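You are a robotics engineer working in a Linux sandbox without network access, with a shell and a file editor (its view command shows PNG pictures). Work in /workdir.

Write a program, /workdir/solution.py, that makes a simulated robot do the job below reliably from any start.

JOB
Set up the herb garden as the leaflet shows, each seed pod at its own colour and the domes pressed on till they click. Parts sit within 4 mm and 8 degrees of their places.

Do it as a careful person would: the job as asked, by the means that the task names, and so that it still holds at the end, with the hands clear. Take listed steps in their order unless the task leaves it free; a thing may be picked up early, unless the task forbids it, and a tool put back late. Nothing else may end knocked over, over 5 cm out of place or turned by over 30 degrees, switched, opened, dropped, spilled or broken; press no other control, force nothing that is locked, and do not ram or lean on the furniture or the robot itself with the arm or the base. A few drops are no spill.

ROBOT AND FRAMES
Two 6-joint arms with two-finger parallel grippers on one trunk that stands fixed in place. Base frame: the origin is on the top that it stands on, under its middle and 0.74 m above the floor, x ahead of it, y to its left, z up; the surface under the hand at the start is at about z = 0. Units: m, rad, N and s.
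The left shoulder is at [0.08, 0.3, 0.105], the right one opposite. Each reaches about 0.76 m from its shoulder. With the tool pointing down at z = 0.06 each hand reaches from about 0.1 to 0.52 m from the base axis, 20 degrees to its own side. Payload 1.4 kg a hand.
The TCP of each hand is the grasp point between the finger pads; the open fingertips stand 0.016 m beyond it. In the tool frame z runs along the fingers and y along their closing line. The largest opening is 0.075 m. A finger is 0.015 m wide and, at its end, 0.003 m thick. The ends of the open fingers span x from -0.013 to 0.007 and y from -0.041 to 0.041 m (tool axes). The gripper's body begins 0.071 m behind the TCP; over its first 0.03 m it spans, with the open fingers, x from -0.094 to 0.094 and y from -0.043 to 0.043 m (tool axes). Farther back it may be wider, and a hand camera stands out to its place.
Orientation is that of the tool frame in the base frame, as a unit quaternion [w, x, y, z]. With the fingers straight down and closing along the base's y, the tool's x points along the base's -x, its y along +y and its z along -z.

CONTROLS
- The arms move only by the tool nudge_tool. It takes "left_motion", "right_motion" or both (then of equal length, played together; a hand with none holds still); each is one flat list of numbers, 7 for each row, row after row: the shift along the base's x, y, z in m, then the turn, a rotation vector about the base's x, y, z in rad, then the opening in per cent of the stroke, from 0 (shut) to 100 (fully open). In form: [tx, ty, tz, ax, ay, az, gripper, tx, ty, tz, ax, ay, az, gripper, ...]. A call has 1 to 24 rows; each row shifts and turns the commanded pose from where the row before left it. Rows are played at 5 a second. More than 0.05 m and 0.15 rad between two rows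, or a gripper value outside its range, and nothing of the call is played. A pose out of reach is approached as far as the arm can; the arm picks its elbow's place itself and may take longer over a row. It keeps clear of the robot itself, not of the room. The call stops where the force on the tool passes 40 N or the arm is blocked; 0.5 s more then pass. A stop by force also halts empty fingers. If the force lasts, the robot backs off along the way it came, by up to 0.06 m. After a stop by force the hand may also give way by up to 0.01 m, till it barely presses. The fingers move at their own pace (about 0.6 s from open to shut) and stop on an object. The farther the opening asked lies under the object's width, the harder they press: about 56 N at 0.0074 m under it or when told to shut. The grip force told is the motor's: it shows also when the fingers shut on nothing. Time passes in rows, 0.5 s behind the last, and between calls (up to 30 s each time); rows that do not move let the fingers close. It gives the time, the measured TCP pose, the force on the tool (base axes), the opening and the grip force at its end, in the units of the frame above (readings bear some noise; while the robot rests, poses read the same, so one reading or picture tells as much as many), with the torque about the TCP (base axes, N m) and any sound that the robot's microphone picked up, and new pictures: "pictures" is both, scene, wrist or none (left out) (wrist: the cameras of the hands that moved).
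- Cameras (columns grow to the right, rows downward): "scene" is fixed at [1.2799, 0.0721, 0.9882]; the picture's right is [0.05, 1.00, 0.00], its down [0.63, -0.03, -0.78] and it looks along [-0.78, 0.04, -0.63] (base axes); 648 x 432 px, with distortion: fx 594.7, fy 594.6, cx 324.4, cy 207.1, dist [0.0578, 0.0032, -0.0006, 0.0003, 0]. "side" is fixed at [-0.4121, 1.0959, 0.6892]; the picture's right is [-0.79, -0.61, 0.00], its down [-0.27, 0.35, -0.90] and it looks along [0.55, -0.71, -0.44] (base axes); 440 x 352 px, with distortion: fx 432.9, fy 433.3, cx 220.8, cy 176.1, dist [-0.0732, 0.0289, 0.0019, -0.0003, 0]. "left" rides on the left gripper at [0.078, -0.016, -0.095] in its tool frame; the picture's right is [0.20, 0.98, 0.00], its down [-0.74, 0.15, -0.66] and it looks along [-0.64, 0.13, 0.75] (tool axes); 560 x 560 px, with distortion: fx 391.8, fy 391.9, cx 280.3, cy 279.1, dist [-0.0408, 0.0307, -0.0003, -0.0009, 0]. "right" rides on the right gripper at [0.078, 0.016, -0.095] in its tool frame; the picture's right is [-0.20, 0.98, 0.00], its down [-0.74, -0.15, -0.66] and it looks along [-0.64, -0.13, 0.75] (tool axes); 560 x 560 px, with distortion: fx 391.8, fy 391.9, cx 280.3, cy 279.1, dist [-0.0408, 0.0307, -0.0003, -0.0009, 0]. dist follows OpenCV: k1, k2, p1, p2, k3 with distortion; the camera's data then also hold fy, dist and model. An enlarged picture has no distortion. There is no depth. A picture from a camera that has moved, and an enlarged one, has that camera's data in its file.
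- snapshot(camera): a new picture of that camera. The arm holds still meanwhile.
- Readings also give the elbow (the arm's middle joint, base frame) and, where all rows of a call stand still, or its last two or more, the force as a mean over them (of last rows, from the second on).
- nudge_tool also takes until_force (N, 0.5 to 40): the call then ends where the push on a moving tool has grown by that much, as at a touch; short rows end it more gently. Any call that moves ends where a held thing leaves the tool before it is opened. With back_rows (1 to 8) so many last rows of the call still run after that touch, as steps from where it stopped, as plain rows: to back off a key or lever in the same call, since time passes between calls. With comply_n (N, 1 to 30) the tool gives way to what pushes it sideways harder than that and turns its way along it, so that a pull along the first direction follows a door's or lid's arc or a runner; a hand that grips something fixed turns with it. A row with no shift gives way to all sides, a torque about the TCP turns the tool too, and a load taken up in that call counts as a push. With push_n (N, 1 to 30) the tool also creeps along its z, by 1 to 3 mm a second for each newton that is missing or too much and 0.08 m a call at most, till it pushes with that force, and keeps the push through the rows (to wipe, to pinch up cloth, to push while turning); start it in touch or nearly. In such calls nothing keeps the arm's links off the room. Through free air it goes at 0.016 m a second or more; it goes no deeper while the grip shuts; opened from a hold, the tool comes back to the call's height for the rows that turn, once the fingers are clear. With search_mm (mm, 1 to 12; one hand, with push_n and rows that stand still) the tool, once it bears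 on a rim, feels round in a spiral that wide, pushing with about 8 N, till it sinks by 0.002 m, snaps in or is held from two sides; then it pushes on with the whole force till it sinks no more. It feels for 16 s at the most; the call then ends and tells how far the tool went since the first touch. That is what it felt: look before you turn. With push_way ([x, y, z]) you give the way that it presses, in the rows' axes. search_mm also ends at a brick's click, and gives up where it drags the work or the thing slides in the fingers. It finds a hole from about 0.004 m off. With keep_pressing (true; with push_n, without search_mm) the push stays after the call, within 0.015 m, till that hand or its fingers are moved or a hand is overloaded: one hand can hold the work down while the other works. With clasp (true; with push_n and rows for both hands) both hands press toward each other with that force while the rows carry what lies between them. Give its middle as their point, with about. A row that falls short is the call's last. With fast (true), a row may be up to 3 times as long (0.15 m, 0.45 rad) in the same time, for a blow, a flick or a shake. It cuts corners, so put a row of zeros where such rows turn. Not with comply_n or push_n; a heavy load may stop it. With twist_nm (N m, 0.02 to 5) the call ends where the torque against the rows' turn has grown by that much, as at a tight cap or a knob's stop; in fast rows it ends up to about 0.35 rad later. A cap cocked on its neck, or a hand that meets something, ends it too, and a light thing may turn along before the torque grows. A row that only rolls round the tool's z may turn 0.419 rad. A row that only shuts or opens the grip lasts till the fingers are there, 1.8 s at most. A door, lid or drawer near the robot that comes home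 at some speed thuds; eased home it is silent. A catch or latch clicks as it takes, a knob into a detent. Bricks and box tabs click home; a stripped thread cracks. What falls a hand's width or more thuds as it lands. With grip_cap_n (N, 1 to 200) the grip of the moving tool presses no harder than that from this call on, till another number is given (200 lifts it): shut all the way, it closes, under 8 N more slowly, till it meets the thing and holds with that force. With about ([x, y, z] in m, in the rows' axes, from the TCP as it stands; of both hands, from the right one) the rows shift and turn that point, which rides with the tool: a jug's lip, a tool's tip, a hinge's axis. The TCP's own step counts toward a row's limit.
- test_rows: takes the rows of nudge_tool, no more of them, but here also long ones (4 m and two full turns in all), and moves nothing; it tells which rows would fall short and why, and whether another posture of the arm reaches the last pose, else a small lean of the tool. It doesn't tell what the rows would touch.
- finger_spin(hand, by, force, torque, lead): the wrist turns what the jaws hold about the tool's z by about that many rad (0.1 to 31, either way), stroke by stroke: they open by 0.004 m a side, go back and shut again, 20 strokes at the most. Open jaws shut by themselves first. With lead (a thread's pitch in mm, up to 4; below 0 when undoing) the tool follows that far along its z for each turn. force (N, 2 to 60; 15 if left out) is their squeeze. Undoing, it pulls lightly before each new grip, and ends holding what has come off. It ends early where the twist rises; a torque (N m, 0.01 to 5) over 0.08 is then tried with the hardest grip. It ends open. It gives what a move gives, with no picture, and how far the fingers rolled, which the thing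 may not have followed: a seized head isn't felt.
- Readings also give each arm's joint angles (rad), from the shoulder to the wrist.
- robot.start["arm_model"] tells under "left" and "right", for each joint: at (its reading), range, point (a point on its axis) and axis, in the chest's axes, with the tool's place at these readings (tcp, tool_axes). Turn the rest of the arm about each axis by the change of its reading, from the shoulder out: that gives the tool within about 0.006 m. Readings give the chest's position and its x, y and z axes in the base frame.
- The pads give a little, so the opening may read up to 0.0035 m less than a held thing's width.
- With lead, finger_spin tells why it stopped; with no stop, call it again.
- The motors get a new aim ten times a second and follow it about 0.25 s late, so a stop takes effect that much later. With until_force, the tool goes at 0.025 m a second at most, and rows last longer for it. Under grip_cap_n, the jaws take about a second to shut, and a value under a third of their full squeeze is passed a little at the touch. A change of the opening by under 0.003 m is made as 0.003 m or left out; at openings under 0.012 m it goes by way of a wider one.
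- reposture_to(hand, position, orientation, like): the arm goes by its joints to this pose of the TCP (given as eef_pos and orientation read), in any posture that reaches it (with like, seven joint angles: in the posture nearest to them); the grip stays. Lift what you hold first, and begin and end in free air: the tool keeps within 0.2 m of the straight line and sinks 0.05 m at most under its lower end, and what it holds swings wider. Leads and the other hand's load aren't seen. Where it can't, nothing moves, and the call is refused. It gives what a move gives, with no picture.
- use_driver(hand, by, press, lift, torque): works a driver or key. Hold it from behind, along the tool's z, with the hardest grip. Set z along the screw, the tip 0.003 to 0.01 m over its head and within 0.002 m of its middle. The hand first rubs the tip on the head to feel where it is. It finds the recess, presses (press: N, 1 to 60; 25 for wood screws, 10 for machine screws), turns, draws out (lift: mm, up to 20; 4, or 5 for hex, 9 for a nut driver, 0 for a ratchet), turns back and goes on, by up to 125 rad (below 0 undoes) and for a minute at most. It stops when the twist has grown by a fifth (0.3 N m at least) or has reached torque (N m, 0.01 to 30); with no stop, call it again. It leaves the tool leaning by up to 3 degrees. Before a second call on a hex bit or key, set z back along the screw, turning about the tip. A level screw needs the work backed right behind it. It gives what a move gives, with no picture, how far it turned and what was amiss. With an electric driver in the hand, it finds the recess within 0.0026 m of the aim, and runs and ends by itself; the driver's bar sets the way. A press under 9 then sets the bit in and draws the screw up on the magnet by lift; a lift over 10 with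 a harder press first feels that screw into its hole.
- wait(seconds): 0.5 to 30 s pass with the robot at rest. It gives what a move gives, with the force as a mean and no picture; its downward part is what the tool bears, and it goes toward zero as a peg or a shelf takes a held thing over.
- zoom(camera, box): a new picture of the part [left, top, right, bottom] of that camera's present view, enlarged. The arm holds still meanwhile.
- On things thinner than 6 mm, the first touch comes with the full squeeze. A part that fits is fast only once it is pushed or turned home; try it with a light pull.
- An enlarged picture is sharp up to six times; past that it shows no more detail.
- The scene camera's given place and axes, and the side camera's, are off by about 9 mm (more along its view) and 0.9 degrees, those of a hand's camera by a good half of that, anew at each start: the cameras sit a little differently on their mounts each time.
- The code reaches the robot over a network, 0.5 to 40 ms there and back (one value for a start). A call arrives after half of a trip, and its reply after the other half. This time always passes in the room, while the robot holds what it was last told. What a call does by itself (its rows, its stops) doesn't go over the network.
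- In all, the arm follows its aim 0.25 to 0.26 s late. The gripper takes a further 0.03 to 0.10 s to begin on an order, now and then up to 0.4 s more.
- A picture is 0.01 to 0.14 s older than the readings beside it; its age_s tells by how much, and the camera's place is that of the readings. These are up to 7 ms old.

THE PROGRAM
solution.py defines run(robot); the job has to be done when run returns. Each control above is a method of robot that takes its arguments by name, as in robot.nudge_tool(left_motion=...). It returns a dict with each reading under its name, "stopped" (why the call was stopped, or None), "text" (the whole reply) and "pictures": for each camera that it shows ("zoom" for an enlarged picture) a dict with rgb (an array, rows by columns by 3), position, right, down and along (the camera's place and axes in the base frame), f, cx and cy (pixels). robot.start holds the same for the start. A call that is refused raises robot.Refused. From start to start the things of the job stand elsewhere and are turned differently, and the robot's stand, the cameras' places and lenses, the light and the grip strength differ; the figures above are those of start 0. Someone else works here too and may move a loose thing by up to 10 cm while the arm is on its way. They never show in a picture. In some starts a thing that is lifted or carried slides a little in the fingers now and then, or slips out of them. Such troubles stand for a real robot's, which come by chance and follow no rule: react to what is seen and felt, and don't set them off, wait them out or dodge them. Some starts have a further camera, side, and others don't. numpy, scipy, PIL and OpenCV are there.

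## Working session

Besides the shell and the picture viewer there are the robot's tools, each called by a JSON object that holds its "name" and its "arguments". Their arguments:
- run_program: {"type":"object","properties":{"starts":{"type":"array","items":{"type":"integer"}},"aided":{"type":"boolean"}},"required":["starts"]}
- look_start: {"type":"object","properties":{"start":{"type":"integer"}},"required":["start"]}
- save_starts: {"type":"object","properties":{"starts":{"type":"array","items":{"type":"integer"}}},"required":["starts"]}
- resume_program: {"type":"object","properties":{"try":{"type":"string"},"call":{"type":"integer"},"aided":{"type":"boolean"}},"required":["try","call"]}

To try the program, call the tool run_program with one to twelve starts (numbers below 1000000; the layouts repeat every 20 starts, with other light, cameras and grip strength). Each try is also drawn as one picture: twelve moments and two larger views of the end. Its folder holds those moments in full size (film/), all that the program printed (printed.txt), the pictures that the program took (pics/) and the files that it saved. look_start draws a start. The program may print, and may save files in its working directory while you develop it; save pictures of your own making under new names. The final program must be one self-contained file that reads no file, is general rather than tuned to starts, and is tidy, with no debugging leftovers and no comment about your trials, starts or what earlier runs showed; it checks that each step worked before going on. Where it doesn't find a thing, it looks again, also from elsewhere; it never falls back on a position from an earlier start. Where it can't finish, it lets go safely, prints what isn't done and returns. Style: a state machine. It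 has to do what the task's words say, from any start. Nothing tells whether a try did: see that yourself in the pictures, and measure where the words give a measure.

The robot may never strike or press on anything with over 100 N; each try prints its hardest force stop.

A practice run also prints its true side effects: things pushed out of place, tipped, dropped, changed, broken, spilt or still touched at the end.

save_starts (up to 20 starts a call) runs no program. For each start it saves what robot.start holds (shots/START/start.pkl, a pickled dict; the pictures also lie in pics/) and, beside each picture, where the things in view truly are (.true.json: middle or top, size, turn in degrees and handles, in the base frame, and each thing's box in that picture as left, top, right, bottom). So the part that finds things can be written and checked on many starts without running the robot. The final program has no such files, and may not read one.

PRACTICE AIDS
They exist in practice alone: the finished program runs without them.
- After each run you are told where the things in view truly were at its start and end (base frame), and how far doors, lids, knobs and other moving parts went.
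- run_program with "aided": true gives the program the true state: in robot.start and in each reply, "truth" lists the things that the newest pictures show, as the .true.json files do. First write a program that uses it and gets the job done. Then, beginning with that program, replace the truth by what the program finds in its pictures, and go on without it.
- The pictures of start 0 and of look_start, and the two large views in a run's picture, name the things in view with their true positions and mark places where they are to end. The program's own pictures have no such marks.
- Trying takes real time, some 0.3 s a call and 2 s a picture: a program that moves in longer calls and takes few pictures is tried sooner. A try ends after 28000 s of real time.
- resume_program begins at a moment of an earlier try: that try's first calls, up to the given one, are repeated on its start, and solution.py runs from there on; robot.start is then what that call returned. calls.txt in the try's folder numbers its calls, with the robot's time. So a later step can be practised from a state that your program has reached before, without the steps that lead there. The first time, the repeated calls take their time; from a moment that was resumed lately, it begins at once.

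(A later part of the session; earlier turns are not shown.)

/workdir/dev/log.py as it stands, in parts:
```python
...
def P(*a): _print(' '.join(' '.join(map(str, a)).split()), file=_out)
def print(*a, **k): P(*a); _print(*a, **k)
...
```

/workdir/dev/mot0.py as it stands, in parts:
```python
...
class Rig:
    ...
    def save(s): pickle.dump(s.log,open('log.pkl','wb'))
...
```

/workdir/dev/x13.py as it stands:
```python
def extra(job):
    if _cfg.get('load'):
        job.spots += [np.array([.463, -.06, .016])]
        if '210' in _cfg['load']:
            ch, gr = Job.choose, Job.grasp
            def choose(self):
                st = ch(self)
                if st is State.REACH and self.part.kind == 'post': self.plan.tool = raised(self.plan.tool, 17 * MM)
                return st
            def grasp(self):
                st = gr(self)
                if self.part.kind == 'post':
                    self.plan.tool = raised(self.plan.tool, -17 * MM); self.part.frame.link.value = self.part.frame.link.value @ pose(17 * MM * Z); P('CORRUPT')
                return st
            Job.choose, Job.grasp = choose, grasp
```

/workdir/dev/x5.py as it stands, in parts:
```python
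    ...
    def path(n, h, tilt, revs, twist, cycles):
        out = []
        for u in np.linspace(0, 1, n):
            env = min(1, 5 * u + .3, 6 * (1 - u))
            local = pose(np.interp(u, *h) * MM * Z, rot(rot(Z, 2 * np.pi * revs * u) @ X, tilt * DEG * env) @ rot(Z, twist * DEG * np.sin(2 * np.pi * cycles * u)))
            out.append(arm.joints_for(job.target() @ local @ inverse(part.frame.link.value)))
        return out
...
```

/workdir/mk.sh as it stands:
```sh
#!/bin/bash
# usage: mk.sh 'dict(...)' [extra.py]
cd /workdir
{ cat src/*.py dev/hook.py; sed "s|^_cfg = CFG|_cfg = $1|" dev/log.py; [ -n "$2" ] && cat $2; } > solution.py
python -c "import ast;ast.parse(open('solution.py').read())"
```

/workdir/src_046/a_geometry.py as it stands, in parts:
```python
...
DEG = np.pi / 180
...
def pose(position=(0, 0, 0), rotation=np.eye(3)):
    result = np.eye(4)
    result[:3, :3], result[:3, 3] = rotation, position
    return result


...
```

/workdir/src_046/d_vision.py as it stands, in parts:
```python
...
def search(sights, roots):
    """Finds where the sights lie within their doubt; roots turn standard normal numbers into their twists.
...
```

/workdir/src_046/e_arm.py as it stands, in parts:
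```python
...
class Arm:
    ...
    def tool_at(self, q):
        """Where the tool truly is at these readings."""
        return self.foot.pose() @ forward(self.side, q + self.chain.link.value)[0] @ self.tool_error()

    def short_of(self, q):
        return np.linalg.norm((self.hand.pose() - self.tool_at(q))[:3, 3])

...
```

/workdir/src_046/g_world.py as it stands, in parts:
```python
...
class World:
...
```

View /workdir/f_326.png

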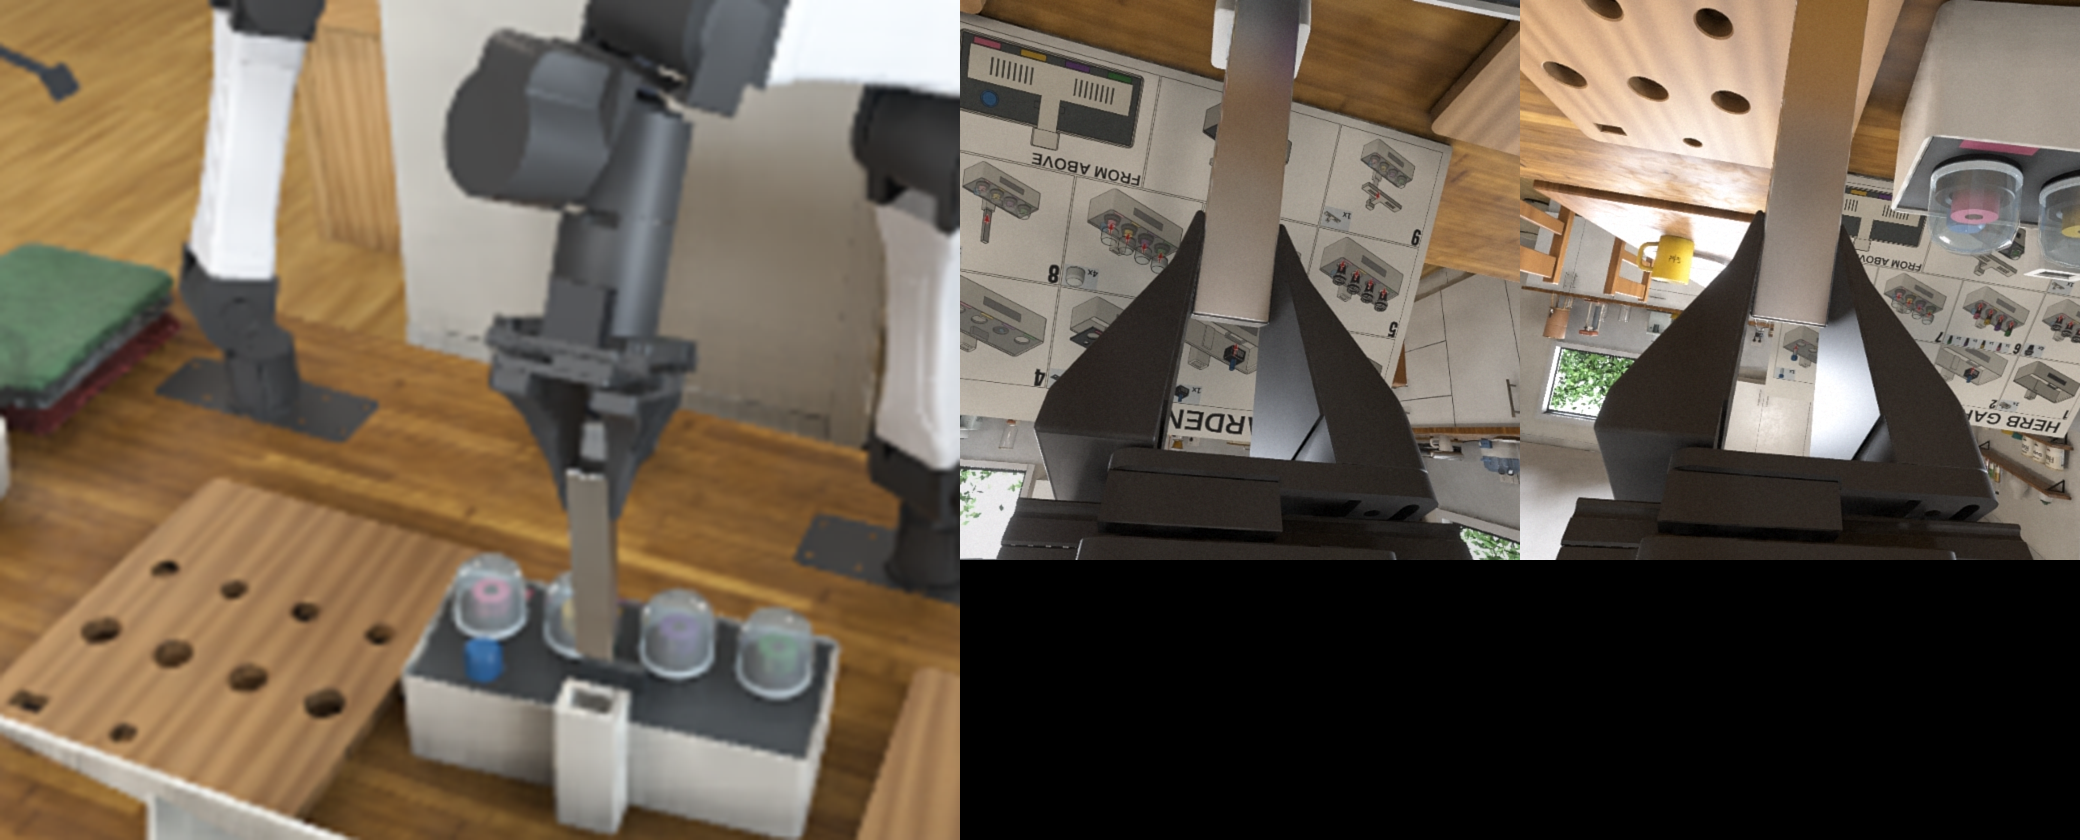

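```bash
cd /workdir && cp solution.py final_046.py && grep -n -A8 '"post": Kind\|"lamp": Kind' src/b_shapes.py | cut -c1-220; grep -n -B1 -A45 '^class Kind' src/b_shapes.py | cut -c1-200; cat dev/x12.py; grep -n -A32 'def route' src/f_plan.py
```

```text
348:    "lamp": Kind(lamp_shape(), 0.5, (Grip((-45, 0, 3.5), 28.8, (0, 180)),), squeeze=40, depth=29, hover=48, push=6,
349-                 top=(0, 0, 34), snug=14, headings=2 * np.pi, hides_seat=True, large=True, flat=True),
350-    "dome": Kind(dome_shape(), 0.7, (Grip((0, 0, 11), 48),), squeeze=9, depth=12, hover=40, push=4,
351-                 top=(0, 0, 42), tumbles=((0, 180, 0), (0, 90, 0)), snug=7.5, ridges=30, gives=True, clicks=True,
352-                 count=4, flat=True),
353:    "post": Kind(post_shape(), 0.5, tuple(Grip((0, 0, height), width, azimuths, tilt)
354-                                          for height, tilt in ((90, 0), (58, 45), (115, 60))
355-                                          for width, azimuths in ((24, (0, 180)), (14, (90, 270)))),
356-                 squeeze=25, slide=35, depth=40, hover=58, push=10, top=(0, 0, 145),
357-                 tumbles=((0, 90, 0), (90, 0, 0)), headings=np.pi, rod=True),
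358-}
359-
360-
292-@dataclass
293:class Kind:
294-    """What there is to know about a kind of part, in millimetres, degrees and newtons."""
295-    shape: Shape
296-    convincing: float         # the share of its outline that a good fit bears out, at the least
297-    grips: tuple = ()
298-    squeeze: float = 0.0
299-    slide: float = 10.0       # how far it may slide down in the fingers and still be held
300-    depth: float = 0.0        # how far it sinks into its seat
301-    hover: float = 0.0        # how high over its seat it arrives
302-    push: float = 0.0
303-    top: tuple = ()           # where a fingertip may press it home
304-    snug: float = 0.0         # from this height over its seat only the fingertip takes it home
305-    tumbles: tuple = ()       # rotation vectors of the attitudes in which it may lie after a fall
306-    headings: float = 0.0     # the turn after which it looks the same again; 0 for a round thing
307-    hides_seat: bool = False  # from the camera of the hand that holds it
308-    ridges: float = 0.0       # the turn between the ridges of its wall; held by them, it settles onto its seat more easily
309-    rod: bool = False         # either end may be its lower one; once fallen, it is best stood up first
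310-    gives: bool = False       # whether the grip squashes it
311-    clicks: bool = False
312-    count: int = 1
313-    large: bool = False
314-    flat: bool = False        # whether it waits on a flat top rather than in a hole
315-
316-    def turnable(self, turn):
317-        """Whether it fits its seat just as well when turned by this much."""
318-        return not self.headings or turn == 0
319-
320-    def off_ridge(self, azimuth):
321-        return bool(self.ridges and azimuth % self.ridges)
322-
323-    def doubt(self, held, on_table):
324-        """How far it may have slid or been shifted and still be followed."""
325-        if self.large:
326-            return spread((5, 5, 0.3 * self.slide if held else 1), (0.3, 0.3, 3) if on_table else 3)
327-        return spread((2, 2, 0.35 * self.slide) if held else (4, 4, 1.5),
328-                      np.array([1, 1, bool(self.headings) or 0.02]) * (7 if held else 5))
329-
330-    def rests(self):
331-        """Its poses when it has tumbled, with its middle over the origin of a level top."""
332-        turned = [exp(np.r_[0, 0, 0, tumble] * DEG) @ pose(-self.shape.extent()[0]) for tumble in self.tumbles]
333-        return [raised(turn, -apply(turn, self.shape.points())[:, 2].min()) for turn in turned]
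334-
335-
336-KINDS = {
337-    **{colour + " pod": Kind(pod_shape(colour), 0.55, (Grip((0, 0, 56), 25.2),), squeeze=7, depth=48, hover=65, push=4,
338-                             top=(0, 0, 64), tumbles=((0, 85, 0),)) for colour in POD_COLOURS},
_ms = World.measure_squash
def _ms2(self, arm, thing, width):
    _ms(self, arm, thing, width); P('SQUASH %.2f mm w %.1f' % ((3 - np.trace(thing.shape.strain)) * width * 1e3, arm.width * 1e3))
World.measure_squash = _ms2
_cf = World.confirm
def _cf2(self, thing, arms, floor):
    _cf(self, thing, arms, floor); P('confirm', thing.kind, thing.found)
World.confirm = _cf2
49:    def route(self, goal):
50-        """The legs of a way up, across and down to a goal, at the height that is clearest for its length."""
51-        arm, options = self.arm, []
52-        opening = max(arm.opening, arm.width)
53-        for height in (0, 0.12, 0.15, 0.175, 0.2, 0.23, 0.26, 0.3, 0.34):
54-            up, down = self.climb(arm.joints, height), self.climb(goal, height)[::-1]
55-            stops = up + down
56-            gaps = np.array([self.clearance(q, opening, True) for a, b in zip(stops, stops[1:])
57-                             for q in joint_path(arm.side, a, b, 0.012, 0.07)])
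58-            cost = (np.maximum(1 - gaps / (30 * MM), 0) ** 3 + 0.003).sum()
59-            options.append((cost, height, [leg for leg in (up[1:], down[:1], down[1:]) if leg]))
60-        return min(options)[2]
61-
62-    def lookout(self, point, distance, roll, slant=0.0):
63-        """Joints from which the hand's camera has a point in the free half of its picture, or None."""
64-        arm, options = self.arm, []
65-        toward = point - arm.foot.pose()[:3, 3]
66-        grid = itertools.product((-20, 0, 20), range(0, 51, 5), range(-90, 91, 30), (0.7, 0.85, 1, 1.2, 1.4, 1.7))
67-        for turn, tilt, spin, scale in grid:
68-            rotation = pointing(np.arctan2(toward[1], toward[0]) + turn * DEG, tilt * DEG) @ rot(Z, spin * DEG)
69-            tool = pose(rotation=rotation)
70-            tool[:3, 3] = point - apply(tool @ arm.camera.link.value, unit((0, -0.33, 1)) * distance * scale)
71-            q = arm.joints_for(tool)
72-            if margin(q) > 0.08 and np.linalg.norm((tool - arm.foot.pose())[:2, 3]) > 0.14:
73-                cost = abs(turn) / 80 + abs(tilt - slant / DEG) / 25 + abs(spin - roll / DEG) / 60 + 2 * abs(np.log(scale))
74-                options.append((cost, len(options), q))
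75-        return next((q for *_, q in sorted(options) if self.clearance(q, FULL_WIDTH, True) > 20 * MM), None)
76-
77-    def effort(self, tool, opening, rise):
78-        """How awkward it is to work at a pose, to back off from it and to rise from it; inf where it can't be done."""
79-        joints = [self.arm.joints_for(place) for place in (tool, raised(tool, rise + 10 * MM), backed(tool, STANDOFF))]
80-        slack = min(margin(q) for q in joints)
81-        if slack < 0.06:
```

```bash
cd /workdir && cat dev/x12.py > dev/x13.py && cat >> dev/x13.py <<'E'
_tr = World.travel
def _tr2(self, arm, goal, **o):
    try: _tr(self, arm, goal, **o)
    finally:
        if goal is not None and (arm.held or arm.short_of(goal) > .008):
            P('travel', arm.name, 'short', ((arm.hand.pose() - arm.tool_at(goal))[:3, 3] * 1e3).round(1), 'dq', ((arm.joints - goal) / DEG).round(1), 'goal', (goal / DEG).round(), 'F', arm.force.round(), self.rig.reply['stopped'])
World.travel = _tr2
E
./mk.sh "dict(draw=1,save=('CHOOSE','CARRY'))" dev/x13.py
```

```text
(no output)
```

{"name": "run_program", "arguments": {"starts": [326,336,337,338,339]}}

```text
start 326: the program ran to its end; ended at 1218 s after 757 calls; force stops 0; side effects: none; picture: runs/049_start326/film.png
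truly, at the start (base frame, m): herb garden tank middle [0.335, 0.153, 0.053], turned -83.0 degrees; water pump middle [0.463, -0.06, 0.043], turned -90.0 degrees; growing deck middle [0.335, 0.379, 0.03], turned 1.0 degrees; water gauge middle [0.463, -0.15, 0.039], turned -90.0 degrees; net pot middle [0.385, -0.042, 0.033], turned -90.0 degrees; basil seed pod middle [0.309, -0.166, 0.036], turned -90.0 degrees; net pot middle [0.385, -0.104, 0.033], turned -90.0 degrees; thyme seed pod middle [0.309, -0.042, 0.036], turned -90.0 degrees; net pot middle [0.385, -0.166, 0.033], turned -90.0 degrees; dill seed pod middle [0.309, -0.228, 0.036], turned -90.0 degrees; net pot middle [0.385, -0.228, 0.033], turned -90.0 degrees; chive seed pod middle [0.309, -0.104, 0.036], turned -90.0 degrees; lamp post middle [0.463, -0.228, 0.077], turned -90.0 degrees; grow lamp middle [0.332, 0.513, 0.033], turned -179.0 degrees; pod dome middle [0.235, -0.042, 0.037], turned -90.0 degrees; pod dome middle [0.235, -0.104, 0.037], turned -90.0 degrees
truly, at the end (base frame, m): herb garden tank middle [0.335, 0.153, 0.053], turned -83.0 degrees; water pump middle [0.341, 0.218, 0.036], turned -83.0 degrees; growing deck middle [0.322, 0.151, 0.08], turned -83.0 degrees; water gauge middle [0.363, 0.071, 0.057], turned -38.0 degrees; net pot middle [0.295, 0.244, 0.059], turned -81.0 degrees; basil seed pod middle [0.295, 0.243, 0.066], turned -43.0 degrees; net pot middle [0.302, 0.181, 0.059], turned -65.0 degrees; thyme seed pod middle [0.302, 0.181, 0.066], turned -66.0 degrees; net pot middle [0.31, 0.117, 0.059], turned -83.0 degrees; dill seed pod middle [0.31, 0.116, 0.066], turned -54.0 degrees; net pot middle [0.318, 0.054, 0.059], turned -42.0 degrees; chive seed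 pod middle [0.318, 0.055, 0.066], turned -72.0 degrees; lamp post middle [0.391, 0.16, 0.138], turned -83.0 degrees; grow lamp middle [0.341, 0.154, 0.197], turned -83.0 degrees; pod dome middle [0.295, 0.244, 0.097], turned -47.0 degrees; pod dome middle [0.302, 0.181, 0.097], turned -79.0 degrees
The herb garden is set up.

start 336: the program ran to its end; ended at 1116 s after 697 calls; force stops 0; side effects: none; picture: runs/049_start336/film.png
truly, at the start (base frame, m): herb garden tank middle [0.346, 0.17, 0.053], turned -93.0 degrees; water pump middle [0.463, -0.06, 0.043], turned -90.0 degrees; growing deck middle [0.337, 0.384, 0.03], turned 1.0 degrees; water gauge middle [0.463, -0.15, 0.039], turned -90.0 degrees; net pot middle [0.385, -0.042, 0.033], turned -90.0 degrees; basil seed pod middle [0.309, -0.166, 0.036], turned -90.0 degrees; net pot middle [0.385, -0.104, 0.033], turned -90.0 degrees; thyme seed pod middle [0.309, -0.042, 0.036], turned -90.0 degrees; net pot middle [0.385, -0.166, 0.033], turned -90.0 degrees; dill seed pod middle [0.309, -0.228, 0.036], turned -90.0 degrees; net pot middle [0.385, -0.228, 0.033], turned -90.0 degrees; chive seed pod middle [0.309, -0.104, 0.036], turned -90.0 degrees; lamp post middle [0.463, -0.228, 0.077], turned -90.0 degrees; grow lamp middle [0.334, 0.519, 0.033], turned -179.0 degrees; pod dome middle [0.235, -0.042, 0.037], turned -90.0 degrees; pod dome middle [0.235, -0.104, 0.037], turned -90.0 degrees
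truly, at the end (base frame, m): herb garden tank middle [0.346, 0.17, 0.053], turned -93.0 degrees; water pump middle [0.363, 0.233, 0.036], turned -93.0 degrees; growing deck middle [0.333, 0.17, 0.08], turned -93.0 degrees; water gauge middle [0.36, 0.084, 0.057], turned -49.0 degrees; net pot middle [0.322, 0.268, 0.059], turned -17.0 degrees; basil seed pod middle [0.321, 0.269, 0.066], turned -40.0 degrees; net pot middle [0.318, 0.203, 0.059], turned -62.0 degrees; thyme seed pod middle [0.317, 0.202, 0.066], turned -53.0 degrees; net pot middle [0.315, 0.138, 0.059], turned -55.0 degrees; dill seed pod middle [0.315, 0.138, 0.066], turned -64.0 degrees; net pot middle [0.312, 0.075, 0.059], turned -34.0 degrees; chive seed pod middle [0.311, 0.075, 0.066], turned -64.0 degrees; lamp post middle [0.403, 0.167, 0.138], turned -93.0 degrees; grow lamp middle [0.352, 0.17, 0.197], turned -93.0 degrees; pod dome middle [0.322, 0.268, 0.097], turned -32.0 degrees; pod dome middle [0.318, 0.203, 0.097], turned -78.0 degrees
The herb garden is set up.

start 337: the program ran to its end; ended at 325 s after 104 calls; force stops 0; side effects: none; picture: runs/049_start337/film.png
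truly, at the start (base frame, m): herb garden tank middle [0.361, 0.162, 0.053], turned -88.0 degrees; water pump middle [0.463, -0.06, 0.043], turned -90.0 degrees; growing deck middle [0.325, 0.398, 0.03], turned -1.0 degrees; water gauge middle [0.463, -0.15, 0.039], turned -90.0 degrees; net pot middle [0.385, -0.042, 0.033], turned -90.0 degrees; basil seed pod middle [0.309, -0.166, 0.036], turned -90.0 degrees; net pot middle [0.385, -0.104, 0.033], turned -90.0 degrees; thyme seed pod middle [0.309, -0.042, 0.036], turned -90.0 degrees; net pot middle [0.385, -0.166, 0.033], turned -90.0 degrees; dill seed pod middle [0.309, -0.228, 0.036], turned -90.0 degrees; net pot middle [0.385, -0.228, 0.033], turned -90.0 degrees; chive seed pod middle [0.309, -0.104, 0.036], turned -90.0 degrees; lamp post middle [0.463, -0.228, 0.077], turned -90.0 degrees; grow lamp middle [0.328, 0.533, 0.033], turned 179.0 degrees; pod dome middle [0.235, -0.042, 0.037], turned -90.0 degrees; pod dome middle [0.235, -0.104, 0.037], turned -90.0 degrees
truly, at the end (base frame, m): herb garden tank middle [0.361, 0.162, 0.053], turned -88.0 degrees; water pump middle [0.445, -0.036, 0.043], turned -88.0 degrees; growing deck middle [0.325, 0.398, 0.03], turned -1.0 degrees; water gauge middle [0.463, -0.15, 0.039], turned -90.0 degrees; net pot middle [0.385, -0.042, 0.033], turned -90.0 degrees; basil seed pod middle [0.309, -0.166, 0.036], turned -90.0 degrees; net pot middle [0.385, -0.104, 0.033], turned -90.0 degrees; thyme seed pod middle [0.309, -0.042, 0.036], turned -90.0 degrees; net pot middle [0.385, -0.166, 0.033], turned -90.0 degrees; dill seed pod middle [0.309, -0.228, 0.036], turned -90.0 degrees; net pot middle [0.385, -0.228, 0.033], turned -90.0 degrees;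 chive seed pod middle [0.309, -0.104, 0.036], turned -90.0 degrees; lamp post middle [0.463, -0.228, 0.077], turned -90.0 degrees; grow lamp middle [0.328, 0.533, 0.033], turned 179.0 degrees; pod dome middle [0.235, -0.042, 0.037], turned -90.0 degrees; pod dome middle [0.235, -0.104, 0.037], turned -90.0 degrees
Not done: pump, deck, gauge, pot, pot, pot, pot, pod, pod, pod, pod, dome, dome, dome, dome, post, lamp

start 338: the program ran to its end; ended at 1213 s after 737 calls; force stops 0; side effects: none; picture: runs/049_start338/film.png
truly, at the start (base frame, m): herb garden tank middle [0.365, 0.159, 0.053], turned -96.0 degrees; water pump middle [0.463, -0.06, 0.043], turned -90.0 degrees; growing deck middle [0.323, 0.409, 0.03], turned -3.0 degrees; water gauge middle [0.463, -0.15, 0.039], turned -90.0 degrees; net pot middle [0.385, -0.042, 0.033], turned -90.0 degrees; basil seed pod middle [0.309, -0.166, 0.036], turned -90.0 degrees; net pot middle [0.385, -0.104, 0.033], turned -90.0 degrees; thyme seed pod middle [0.309, -0.042, 0.036], turned -90.0 degrees; net pot middle [0.385, -0.166, 0.033], turned -90.0 degrees; dill seed pod middle [0.309, -0.228, 0.036], turned -90.0 degrees; net pot middle [0.385, -0.228, 0.033], turned -90.0 degrees; chive seed pod middle [0.309, -0.104, 0.036], turned -90.0 degrees; lamp post middle [0.463, -0.228, 0.077], turned -90.0 degrees; grow lamp middle [0.33, 0.543, 0.033], turned 177.0 degrees; pod dome middle [0.235, -0.042, 0.037], turned -90.0 degrees; pod dome middle [0.235, -0.104, 0.037], turned -90.0 degrees
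truly, at the end (base frame, m): herb garden tank middle [0.365, 0.159, 0.053], turned -96.0 degrees; water pump middle [0.385, 0.221, 0.036], turned -96.0 degrees; growing deck middle [0.352, 0.159, 0.08], turned -96.0 degrees; water gauge middle [0.374, 0.071, 0.057], turned -81.0 degrees; net pot middle [0.346, 0.256, 0.059], turned -22.0 degrees; basil seed pod middle [0.345, 0.255, 0.066], turned -39.0 degrees; net pot middle [0.339, 0.193, 0.059], turned -66.0 degrees; thyme seed pod middle [0.338, 0.193, 0.066], turned -52.0 degrees; net pot middle [0.332, 0.128, 0.059], turned -66.0 degrees; dill seed pod middle [0.332, 0.128, 0.066], turned -67.0 degrees; net pot middle [0.327, 0.066, 0.059], turned -35.0 degrees; chive seed pod middle [0.326, 0.066, 0.066], turned -67.0 degrees; lamp post middle [0.421, 0.153, 0.138], turned -96.0 degrees; grow lamp middle [0.371, 0.158, 0.197], turned -96.0 degrees; pod dome middle [0.346, 0.256, 0.097], turned -64.0 degrees; pod dome middle [0.339, 0.193, 0.097], turned -78.0 degrees
The herb garden is set up.

start 339: the program ran to its end; ended at 1530 s after 966 calls; force stops 0; side effects: none; picture: runs/049_start339/film.png
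truly, at the start (base frame, m): herb garden tank middle [0.343, 0.156, 0.053], turned -89.0 degrees; water pump middle [0.463, -0.06, 0.043], turned -90.0 degrees; growing deck middle [0.304, 0.391, 0.03], turned -7.0 degrees; water gauge middle [0.463, -0.15, 0.039], turned -90.0 degrees; net pot middle [0.385, -0.042, 0.033], turned -90.0 degrees; basil seed pod middle [0.309, -0.166, 0.036], turned -90.0 degrees; net pot middle [0.385, -0.104, 0.033], turned -90.0 degrees; thyme seed pod middle [0.309, -0.042, 0.036], turned -90.0 degrees; net pot middle [0.385, -0.166, 0.033], turned -90.0 degrees; dill seed pod middle [0.309, -0.228, 0.036], turned -90.0 degrees; net pot middle [0.385, -0.228, 0.033], turned -90.0 degrees; chive seed pod middle [0.309, -0.104, 0.036], turned -90.0 degrees; lamp post middle [0.463, -0.228, 0.077], turned -90.0 degrees; grow lamp middle [0.321, 0.524, 0.033], turned 173.0 degrees; pod dome middle [0.235, -0.042, 0.037], turned -90.0 degrees; pod dome middle [0.235, -0.104, 0.037], turned -90.0 degrees
truly, at the end (base frame, m): herb garden tank middle [0.343, 0.156, 0.053], turned -89.0 degrees; water pump middle [0.355, 0.22, 0.036], turned -89.0 degrees; growing deck middle [0.329, 0.155, 0.08], turned -89.0 degrees; water gauge middle [0.361, 0.071, 0.057], turned -46.0 degrees; net pot middle [0.311, 0.249, 0.059], turned -90.0 degrees; basil seed pod middle [0.313, 0.25, 0.066], turned -54.0 degrees; net pot middle [0.311, 0.187, 0.059], turned -77.0 degrees; net pot middle [0.315, 0.122, 0.059], turned -74.0 degrees; dill seed pod middle [0.313, 0.122, 0.066], turned -42.0 degrees; net pot middle [0.315, 0.058, 0.059], turned -46.0 degrees; chive seed pod middle [0.313, 0.058, 0.066], turned -81.0 degrees; lamp post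 middle [0.4, 0.157, 0.138], turned -89.0 degrees; grow lamp middle [0.349, 0.156, 0.197], turned -89.0 degrees; pod dome middle [0.311, 0.249, 0.097], turned -60.0 degrees; pod dome middle [0.311, 0.187, 0.097], turned -94.0 degrees; pod dome middle [0.315, 0.122, 0.097], turned -67.0 degrees
The herb garden is set up.
```

```bash
cd /workdir && cut -c1-260 runs/049_start337/log.txt | head -120
```

```text
SURVEY n=0 t=0 tank
green pod [ 313 -169 3 -2] | purple pod [314 -44 4 1] | yellow pod [ 313 -231 3 0] | pink pod [ 313 -107 4 0] | gauge [ 469 -155 2 1] | pump [471 -64 13 0] | pot [391 -45 3 1] | pot [ 390 -170 3 1] | pot [ 390 -107 2 1] | pot [ 389 -232 3 0] | tank [353 160 0 
CHOOSE n=32 t=60
CHOOSE n=32 t=60
plan left cost 3.4 tilt 30 az -15>-14 (0, 0, 36) from [471. -64. 13.]
REACH n=32 t=60 pump
@38 pump:78/8 hand [14.3 16. 21.5 0.4 -1.1 -2.5]
CHOOSE n=38 t=108
plan right STAGE cost 2.9 tilt 16 az -14>76 (0, 0, 36) from [453. -41. 13.]
REACH n=38 t=108 pump
@45 pump:79/10 hand [ 2.4 -1.4 38.6 -0.3 0.2 -0.4] seat [ 0.1 -1.1 0.9 0.2 -1. -89.6]
CHOOSE n=45 t=134
plan left cost 4.0 tilt 26 az -13>-14 (0, 0, 36) from [452. -41. 14.]
REACH n=45 t=134 pump
@52 pump:81/8 hand [-1.9 -1.6 37.6 0.2 -0.3 -0.2]
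CHOOSE n=52 t=154
plan right STAGE cost 2.9 tilt 16 az -13>77 (0, 0, 36) from [452. -41. 14.]
REACH n=52 t=154 pump
@59 pump:78/10 hand [-0.1 -1.4 35.2 -0. -0.1 0.4] seat [ 0.4 -0.1 0.2 0.6 -0.7 -90. ]
CHOOSE n=59 t=179
plan left cost 4.2 tilt 36 az -13>-14 (0, 0, 36) from [452. -41. 14.]
REACH n=59 t=179 pump
@66 pump:75/8 hand [-3.4 -1.2 40.8 0.2 -0.5 -0.3]
CHOOSE n=66 t=199
plan right STAGE cost 2.9 tilt 16 az -13>77 (0, 0, 36) from [452. -41. 14.]
REACH n=66 t=199 pump
@73 pump:76/10 hand [-2.1 2.2 36.9 -0.5 -0.4 0.2] seat [ 0.5 -0.1 0.1 0.8 -0.6 -90. ]
CHOOSE n=73 t=225
plan left cost 4.5 tilt 26 az 2>1 (0, 0, 36) from [452. -41. 14.]
REACH n=73 t=225 pump
@80 pump:74/8 hand [-2.6 -0.2 38. 0.2 -0.5 -0.3]
CHOOSE n=80 t=244
plan right STAGE cost 2.9 tilt 16 az -13>77 (0, 0, 36) from [452. -41. 15.]
REACH n=80 t=244 pump
@87 pump:80/10 hand [ 0.8 -2.6 36.7 0.2 0.1 -0.2] seat [ 0.6 0. 0. 0.8 -0.6 -90. ]
CHOOSE n=87 t=270
plan left cost 3.9 tilt 26 az 2>1 (0, 0, 36) from [452. -41. 15.]
REACH n=87 t=270 pump
@94 pump:76/8 hand [-5.4 -1. 37.5 0.5 -0.8 -0.5]
CHOOSE n=94 t=290
plan right STAGE cost 2.9 tilt 16 az -13>77 (0, 0, 36) from [452. -40. 15.]
REACH n=94 t=290 pump
@101 pump:78/10 hand [-0.4 0.3 41. 0.1 0.1 0.5] seat [ 0.6 0. 0. 0.8 -0.6 -90. ]
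CHOOSE n=101 t=315
FINISH n=101 t=315 pump
Not done: pump, deck, gauge, pot, pot, pot, pot, pod, pod, pod, pod, dome, dome, dome, dome, post, lamp
labels [[0, 0, 0, 0], [0, 0, 0, 0], [0, 0, 0, 0], [0, 0, 0, 0]]
real 444
```

```bash
cd /workdir && awk '/ post/ && /REACH/ {f=1} /lamp/ && /REACH/ {f=0} f' runs/049_start326/log.txt | cut -c1-220 | head -90; echo; grep -h '^travel' runs/049_start*/log.txt | python -c "
import sys,re,numpy as np
r=[]
for l in sys.stdin:
    v=np.array(re.search(r'short \[(.*?)\]',l).group(1).split(),float); r.append((np.linalg.norm(v),l.strip()[:200]))
r.sort(reverse=True); print(len(r)); [print('%.1f'%a,b) for a,b in r[:16]]"
```

```text
REACH n=620 t=991 post
@625 post:81/8 hand [ 2.7 -0.7 40.2 0.4 0.8 0.2]
@627 post:70/8 hand [-0.3 -1.2 -1.1 0. 0. 0.5]
GRASP n=627 t=1011 post
#629 grip_c=25 F [-1 1 0] w 23.5 g 22 z 107.6
@630 post:88/6 hand [-1.7 -0.1 0.1 0.4 0.9 0.1]
@632 post:90/7 hand [-1.7 0.1 0.1 0.5 1.2 0. ]
CARRY n=632 t=1015 post
travel right short [ 0.3 0.8 -0. ] dq [ 0.2 -0.2 0.2 -0.4 0.4 0.3] goal [ 55. 7. 92. 75. 103. 54.] F [3. 4. 1.] None
ALIGN n=635 t=1023 post
@636 post:85/8 hand [-1.9 -0. 0.3 0.2 1.1 -0.2] seat [ 1.4 2.1 22.5 0.1 -0.6 0.1]
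INSERT n=636 t=1023 post
#637 until_=12 F [2 3 0] w 23.5 g 22 z 124.4
#638 push_n=4.801424854787361 F [2 4 7] w 23.5 g 22 z 122.1
RELEASE n=638 t=1028 post
CHECK n=641 t=1032 post
@642 post:90/8 hand [-3.7 3.6 40.6 0.8 1.9 -1.7] seat [ 2.1 0.9 -0.3 -0.1 0.3 0.6]
CHOOSE n=642 t=1032
plan left cost 3.8 tilt 30 az 1>7 (0, 0, 90) from [247. -39. 15.]
REACH n=642 t=1032 post
@648 post:80/8 hand [ 1.1 -0.4 42.1 -0.6 0.6 0.2]
@650 post:86/8 hand [ 0.6 -0.1 -1.4 -0.2 0.2 -0.5]
GRASP n=650 t=1052 post
#652 grip_c=25 F [-1 0 -1] w 23.5 g 22 z 124.9
@653 post:91/6 hand [ 0.2 -0.1 -1.6 -0.6 0.5 -0.5]
@655 post:90/9 hand [ 0.1 -0.1 -1.5 -0.5 0.2 -0.1]
CARRY n=655 t=1056 post
travel left short [-1.4 0.9 2.9] dq [ 0. -0.5 -0. 0.2 0.2 0.1] goal [ 27. 8. 74. 73. 106. 27.] F [ 4. -2. 4.] None
ALIGN n=658 t=1064 post
@659 tank:78/1 post:89/8 hand [ 0. 0.1 -1.4 -0.2 0.2 0.3] seat [-0.2 1.5 60.4 0.1 -0.3 -0.1]
@661 tank:82/1 post:86/8 hand [ 0.2 0. -1.6 -0.1 0.3 0.2] seat [-1.6 -1.4 45.5 -0.3 0.2 -0.3]
settle [0.4]
@663 tank:87/1 post:88/8 hand [ 0.2 0.1 -1.6 -0.1 0.3 0.3] seat [-0.1 -0.3 44.4 -0.1 0. 0. ]
INSERT n=663 t=1067 post
#664 until_=12 F [ 3 -2 6] w 23.5 g 23 z 183.4
@665 tank:91/3 post:89/7 hand [ 0.1 -0. -1.9 -0.4 0.4 -0. ] seat [ 2.3 -0. 14.4 -0.8 -1.6 0.6]
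#666 push_n=10 F [ 2 -2 11] w 23.5 g 22 z 166.9
@668 tank:91/3 post:86/4 hand [ 2.2 -0.6 -4.6 -1.1 2.1 0.2] seat [ 2. 0.3 -0.4 -0.2 -1.3 0.9]
RELEASE n=668 t=1075 post
CHECK n=671 t=1079 post
@672 tank:92/2 post:84/7 hand [-0.3 -1. 36.1 -1.1 3.4 0.6] seat [ 0.8 0.1 -0.8 -0. 0.3 0.3]
CHOOSE n=672 t=1079
plan left STAGE cost 4.2 tilt 0 az 92>122 (-45, 0, 3.5) from [341. 464. 17.]

80
8.3 travel left short [ 0.3 3.3 -7.6] dq [-0.2 0.8 -0.1 0.6 0. -0. ] goal [ 46. 39. 62. 51. 107. 22.] F [-6. 4. -1.] None
6.6 travel left short [-4.7 2. 4.2] dq [ 0.3 -0.5 -0.6 1.3 0.4 0.1] goal [ 31. 1. 77. 75. 108. 24.] F [ 4. -3. 1.] None
6.4 travel left short [ 2.6 0.7 -5.8] dq [-0.2 1.7 -0.8 0.5 0.2 0.2] goal [ 29. 16. 82. 82. 85. -64.] F [-4. 3. -4.] None
6.4 travel left short [-3.6 2.2 4.8] dq [ 0.1 -0.5 -0.7 1.1 0.3 -0.1] goal [ 32. 2. 74. 80. 108. 33.] F [ 2. -2. 3.] None
6.3 travel left short [-4.9 2.5 3. ] dq [-0. -0.9 0.2 0.7 -0. 0.1] goal [26. 4. 71. 81. 99. 19.] F [ 3. -2. 3.] None
5.2 travel left short [-1.4 -0.1 5. ] dq [ 0.1 -1. -0. 0. -0.3 -0.4] goal [ 31. -22. 118. 44. 87. -3.] F [ 2. -1. 2.] None
5.1 travel right short [-2.9 -2.3 3.5] dq [ 0.1 -1.3 1.4 -0.3 -0.2 -0.3] goal [58. 40. 43. 75. 93. 7.] F [ 6. 10. 6.] None
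5.0 travel left short [-2.7 2.9 3. ] dq [-0.1 -0.9 0.3 0.2 0.2 -0.2] goal [26. 6. 70. 77. 99. 18.] F [ 2. -3. 2.] None
4.6 travel left short [-3.8 -2.2 1.4] dq [ 0.4 -0.3 0. 0.2 -0.4 0.4] goal [41. 12. 81. 71. 89. -6.] F [ 4. -4. 3.] None
4.3 travel left short [-1.9 -0.7 3.8] dq [ 0.3 -0.2 -0.6 0.6 0.1 -0.2] goal [23. 12. 67. 77. 98. 16.] F [ 5. -2. 4.] None
4.3 travel left short [ 0.9 -0.8 -4.1] dq [ 0. 1. -0.1 0.1 -0.2 0.1] goal [ 9. -18. 111. 62. 87. -7.] F [-1. 1. 1.] None
4.2 travel right short [-2.5 1.3 3.1] dq [ 0.6 -1.2 0.1 0.5 -0.2 0.5] goal [ 30. -21. 129. 68. 109. 87.] F [2. 2. 1.] None
4.1 travel right short [-3.1 -2.2 -1.4] dq [ 0.2 -0.4 0.8 0.2 0.2 0.2] goal [49. 34. 53. 69. 89. -2.] F [7. 8. 4.] None
4.0 travel left short [-1.5 2.1 3.1] dq [-0. -0.1 -0.7 0.9 0.4 -0.1] goal [ 26. 10. 72. 73. 103. 20.] F [ 5. -1. 3.] None
3.8 travel left short [0.4 3.3 1.9] dq [-0.3 -0.4 -0. 0.3 0.3 -0.3] goal [ 32. 1. 99. 64. 86. -14.] F [ 3. -3. 2.] None
3.7 travel right short [ 0.2 -1.5 3.4] dq [-0.2 -0.1 -0.6 0.6 -0.3 0.1] goal [51. 37. 47. 71. 90. 4.] F [5. 6. 5.] None
```

```bash
cd /workdir && cat src/f_plan.py
```

```text
# ----------------------------------------------------------------------------------------------
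# Where the arms may go.

PAD = np.array([-1.5, 0, 12]) * MM    # the middle of the pads, in tool axes
FINGERTIP = np.array([5.95, 0, 16.9]) * MM
STANDOFF = 40 * MM
LIFT = 22 * MM
PLAY = 14 * MM       # by which the fingers open wider than a part


class Room:
    """The space that is free for one arm: clear of the things, the table, the other arm and what may stand around."""

    def __init__(self, arm, things, other_shapes, bounds, floor):
        self.arm, self.bounds, self.floor = arm, bounds, floor
        self.solids = Solids([(thing.frame.pose(), thing.shape) for thing in things])
        self.other = Solids(other_shapes)
        self.load = np.zeros((0, 3))
        if arm.held:
            self.load = apply(inverse(arm.hand.pose()) @ arm.held.frame.pose(), arm.held.shape.points())

    def clearance(self, q, opening, loaded=False):
        centres, radii, own_gap = self.arm.balls(q, opening)
        if loaded:
            centres = np.vstack([centres, apply(self.arm.tool_at(q), self.load)])
            radii = np.r_[radii, np.zeros(len(self.load))]
        # The leaflet leans behind the parts, other things may lie beside them, and a mast stands between the arms.
        (x, y, z), (low, high) = centres.T, self.bounds
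        behind = high[0] + 0.05 + 0.35 * z - x
        beside = np.maximum(np.minimum(y - low[1], high[1] - y) + 0.11, z - 0.1)
        gaps = [self.solids.distance(centres), self.other.distance(centres) - 15 * MM, z - self.floor, behind, beside, np.hypot(x, y) - 0.06]
        return min((np.min(gaps, axis=0) - radii).min(), 2 * own_gap)

    def climb(self, q, height):
        """Waypoints that lift the tool to a height: straight up while the arm reaches, then tilting and drawing in."""
        tool, path, effort = self.arm.tool_at(q), [q], 0
        out = unit((tool - self.arm.foot.pose())[:3, 3] * [1, 1, 0])
        lifts = list(np.arange(height - tool[2, 3], 0, -20 * MM))
        while lifts and effort < 30:
            place = tool[:3, 3] + Z * lifts[-1] - out * effort * 3 * MM
            lifted = self.arm.joints_for(pose(place, rot(np.cross(out, Z), effort * 1.5 * DEG) @ tool[:3, :3]))
            if margin(lifted) > 0.05:
                path.append(lifted)
                lifts.pop()
            else:
                effort += 1
        return path

    def route(self, goal):
        """The legs of a way up, across and down to a goal, at the height that is clearest for its length."""
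        arm, options = self.arm, []
        opening = max(arm.opening, arm.width)
        for height in (0, 0.12, 0.15, 0.175, 0.2, 0.23, 0.26, 0.3, 0.34):
            up, down = self.climb(arm.joints, height), self.climb(goal, height)[::-1]
            stops = up + down
            gaps = np.array([self.clearance(q, opening, True) for a, b in zip(stops, stops[1:])
                             for q in joint_path(arm.side, a, b, 0.012, 0.07)])
            cost = (np.maximum(1 - gaps / (30 * MM), 0) ** 3 + 0.003).sum()
            options.append((cost, height, [leg for leg in (up[1:], down[:1], down[1:]) if leg]))
        return min(options)[2]

    def lookout(self, point, distance, roll, slant=0.0):
        """Joints from which the hand's camera has a point in the free half of its picture, or None."""
        arm, options = self.arm, []
        toward = point - arm.foot.pose()[:3, 3]
        grid = itertools.product((-20, 0, 20), range(0, 51, 5), range(-90, 91, 30), (0.7, 0.85, 1, 1.2, 1.4, 1.7))
        for turn, tilt, spin, scale in grid:
            rotation = pointing(np.arctan2(toward[1], toward[0]) + turn * DEG, tilt * DEG) @ rot(Z, spin * DEG)
            tool = pose(rotation=rotation)
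            tool[:3, 3] = point - apply(tool @ arm.camera.link.value, unit((0, -0.33, 1)) * distance * scale)
            q = arm.joints_for(tool)
            if margin(q) > 0.08 and np.linalg.norm((tool - arm.foot.pose())[:2, 3]) > 0.14:
                cost = abs(turn) / 80 + abs(tilt - slant / DEG) / 25 + abs(spin - roll / DEG) / 60 + 2 * abs(np.log(scale))
                options.append((cost, len(options), q))
        return next((q for *_, q in sorted(options) if self.clearance(q, FULL_WIDTH, True) > 20 * MM), None)

    def effort(self, tool, opening, rise):
        """How awkward it is to work at a pose, to back off from it and to rise from it; inf where it can't be done."""
        joints = [self.arm.joints_for(place) for place in (tool, raised(tool, rise + 10 * MM), backed(tool, STANDOFF))]
        slack = min(margin(q) for q in joints)
        if slack < 0.06:
            return np.inf
        gap = min(self.clearance(q, opening) for q in joints)
        if gap < 1 * MM:
            return np.inf
        return 0.06 / min(slack, 0.4) + 6 * MM / min(gap, 12 * MM) + 0.25 * abs(joints[0][5]) + 0.5 * abs(joints[0][4] - np.pi / 2)


def backed(tool, distance):
    return tool @ pose(-distance * Z)


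def parking(arm):
    out = 35 * DEG * arm.side
    return backward(arm.side, pose(rot(Z, out) @ (0.24, 0, 0.25), pointing(out, 25 * DEG)))


def parked(arm):
    return np.abs(arm.joints - parking(arm)).max() < 5 * DEG


@dataclass
class Plan:
    cost: float
    arm: Arm
    grip: Grip
    tool: np.ndarray    # the tool in the part's frame
    goal: np.ndarray    # where the part is to go
    hover: float


def plan_transfer(rooms, spec, start, goal, hover, steepest, whim=0.0):
    """The easiest way for one of the arms to take a part at its start and bring it to its goal, or None.

    whim blurs the costs, so that a second attempt need not repeat the first."""
    best, itself = None, Solids([(np.eye(4), spec.shape)])
    for tilt, grip, room in itertools.product(np.arange(0, steepest + DEG, 5 * DEG), spec.grips, rooms):
        base, opening = tilt / (20 * DEG), grip.width * MM + PLAY
        if best and best.cost < base + 1.5:
            break
        if tilt < grip.least_tilt * DEG:
            continue
        middle = np.array(grip.point) * MM + Z * ((FINGERTIP - PAD) @ (np.sin(tilt), 0, np.cos(tilt)))
        tools = [pose(middle, pointing(azimuth * DEG, tilt)) @ pose(-PAD) for azimuth in grip.azimuths]
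        centres, radii = hand_balls(room.arm.side, opening)
        takes = [room.effort(start @ tool, opening, LIFT) if (itself.distance(apply(tool, centres)) > radii).all() else np.inf
                 for tool in tools]
        if min(takes) == np.inf:
            continue
        puts = [room.effort(goal @ tool, opening, hover) for tool in tools]
        takes = np.add(takes, [3 * spec.off_ridge(azimuth) for azimuth in grip.azimuths])
        takes, puts = (costs + whim * RANDOM.random(len(tools)) for costs in (takes, puts))
        for i, j in itertools.product(range(len(tools)), repeat=2):
            turn = (grip.azimuths[j] - grip.azimuths[i]) * DEG
            cost = base + takes[i] + puts[j]
            if cost < (best.cost if best else np.inf) and spec.turnable(turn):
                best = Plan(cost, room.arm, grip, tools[i], goal @ pose(rotation=rot(Z, turn)), hover)
    return best


def plan_press(rooms, point):
    """The arm and the tool's rotation, as upright as may be, for pressing a point with the shut fingertips."""
    options = []
    for room, tilt, azimuth in itertools.product(rooms, np.arange(-10, 61, 5) * DEG, np.arange(-90, 91, 15) * DEG):
        rotation = pointing(azimuth, tilt)
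        cost = room.effort(pose(point + 10 * MM * Z, rotation) @ pose(-FINGERTIP), 0.0, 15 * MM)
        options.append((cost + abs(tilt + 5 * DEG) / (10 * DEG), len(options), room.arm, rotation))
    if min(options)[0] == np.inf:
        raise Blocked
    return min(options)[2:]


def plan_staging(rooms, spec, start, goal, spots, steepest):
    """The first leg of a way by one of some flat spots, where the part is set down turned and taken anew, or None."""
    best, middle = None, apply(start, np.array(spec.grips[0].point) * MM)
    lowest = apply(start, spec.shape.points())[:, 2].min()
    for spot, turn in itertools.product(spots, np.arange(-180, 180, 30) * DEG):
        stage = pose(spot) @ pose(rotation=rot(Z, turn)) @ pose(-np.r_[middle[:2], lowest]) @ start
        if rooms[0].solids.distance(apply(stage, spec.shape.points())).min() < 8 * MM:
            continue
        second = plan_transfer(rooms, spec, stage, goal, spec.hover * MM, steepest)
        first = second and plan_transfer(rooms, spec, start, stage, LIFT, steepest)
        cost = first.cost + second.cost + abs(turn) * (1 if spec.large else 0.2) if first else np.inf
        if cost < (best[0] if best else np.inf):
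            best = cost, first


def plan_standing(rooms, spec, start, spots):
    """A way to stand a fallen part up on one of some flat spots, or None."""
    stands = [pose(spot, rot(Z, turn * DEG)) for spot in spots for turn in (range(0, 360, 30) if spec.headings else [0])]
    plans = [plan_transfer(rooms, spec, start, stand, LIFT, 90 * DEG) for stand in stands
             if rooms[0].solids.distance(apply(stand, spec.shape.points())).min() > 8 * MM]
    return min(filter(None, plans), key=lambda plan: plan.cost, default=None)
```

```bash
cd /workdir && grep -n -A22 'def pump_shape' src/b_shapes.py | cut -c1-200; grep -n '"pump"' src/*.py | cut -c1-200; ls runs/049_start337 | tr '\n' ' '; ls runs/049_start337/pics | grep png | tr '\n' ' '; python - <<'E'
from PIL import Image
import glob,os
fs=sorted(glob.glob('/workdir/runs/049_start337/pics/*.png'),key=lambda f:int(os.path.basename(f).split('_')[0]))[-10:]
o=Image.new('RGB',(1680,1120))
for i,f in enumerate(fs[:3]):
    o.paste(Image.open(f).convert('RGB').rotate(180),(i*560,0))
for i,n in enumerate((38,45,52)):
    o.paste(Image.open(f'/workdir/runs/049_start337/o{n:04d}.jpg'),(i*560,560))
o.save('/workdir/p_337.png')
E
```

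```text
195:def pump_shape():
196-    s = Shape()
197-    s.box((-15, -20, 0), (15, 20, 27.5), (7, 9, 6), 1)
198-    s.lathe([(0, 27.5, 0), (5.9, 27.5, 1), (5.9, 54, 1), (0, 54, 0)], 12)
199-    s.cone(5.9, 27.5, 5.9, 54)
200-    s.band("blue", 5.9, 44)
201-    s.band("blue", 2.5, 54, on_top=True)
202-    s.spot("black", [(x, y, 27.5) for x in (-10, 10) for y in (-15, 15)])
203-    for g in (1, -1):
204-        s.spot("black", [(g * 15, y, 6) for y in (-14, 14)], g * X)
205-        s.spot("black", [(x, g * 20, 12) for x in (-9, 9)], g * Y)
206-    return s
207-
208-
209-def gauge_shape():
210-    s = Shape()
211-    s.lathe([(0, 0, 0), (7.8, 0, 1), (7.8, 50.2, 0), (12.4, 50.2, 1), (12.4, 65.9, 0), (10.2, 69, 1), (0, 69, 0)], 20)
212-    s.cone(7.8, 0, 7.8, 50.2)
213-    s.cone(12.4, 50.2, 12.4, 67)
214-    for z in (55, 61):
215-        s.band("blue", 12.4, z)
216-    s.band("blue", 7, 69, on_top=True)
217-    return s
src/b_shapes.py:341:    "pump": Kind(pump_shape(), 0.5, (Grip((0, 0, 36), 11.8),), squeeze=20, depth=8.5, hover=85, push=8,
src/h_job.py:71:    return [tank, Step("pump", tank, (*CRADLE, 7)), deck, Step("gauge", deck, (*GAUGE_HOLE, -44.2)), *pots,
src/h_job.py:197:        self.spots = [thing.frame.pose()[:3, 3] for thing in world.things if thing.kind in ("dome", "pump", "deck")]
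src/h_job.py:270:        if part.kind == "pump" and abs(facing) > 0.3 and shows_grille(sight, np.sign(facing)) != (facing < 0):
calls.txt film film.png j0032_CHOOSE.pkl j0038_CHOOSE.pkl j0045_CHOOSE.pkl j0052_CHOOSE.pkl j0059_CHOOSE.pkl j0066_CHOOSE.pkl j0073_CHOOSE.pkl j0080_CHOOSE.pkl j0087_CHOOSE.pkl j0094_CHOOSE.pkl j0101_CHOOSE.pkl log.txt mot.txt o0038.jpg o0045.jpg o0052.jpg o0059.jpg o0066.jpg o0073.jpg o0080.jpg o0087.jpg o0094.jpg o0101.jpg pics printed.txt replies.pkl solution.py 000_left.png 000_right.png 000_scene.png 000_side.png 004_left.png 008_right.png 010_left.png 013_left.png 015_left.png 018_left.png 020_left.png 023_left.png 028_right.png 033_right.png 036_right.png 038_right.png 041_right.png 049_left.png 059_right.png 068_left.png 077_right.png 086_left.png 095_right.png 103_left.png 112_right.png 120_left.png 128_right.png 
```

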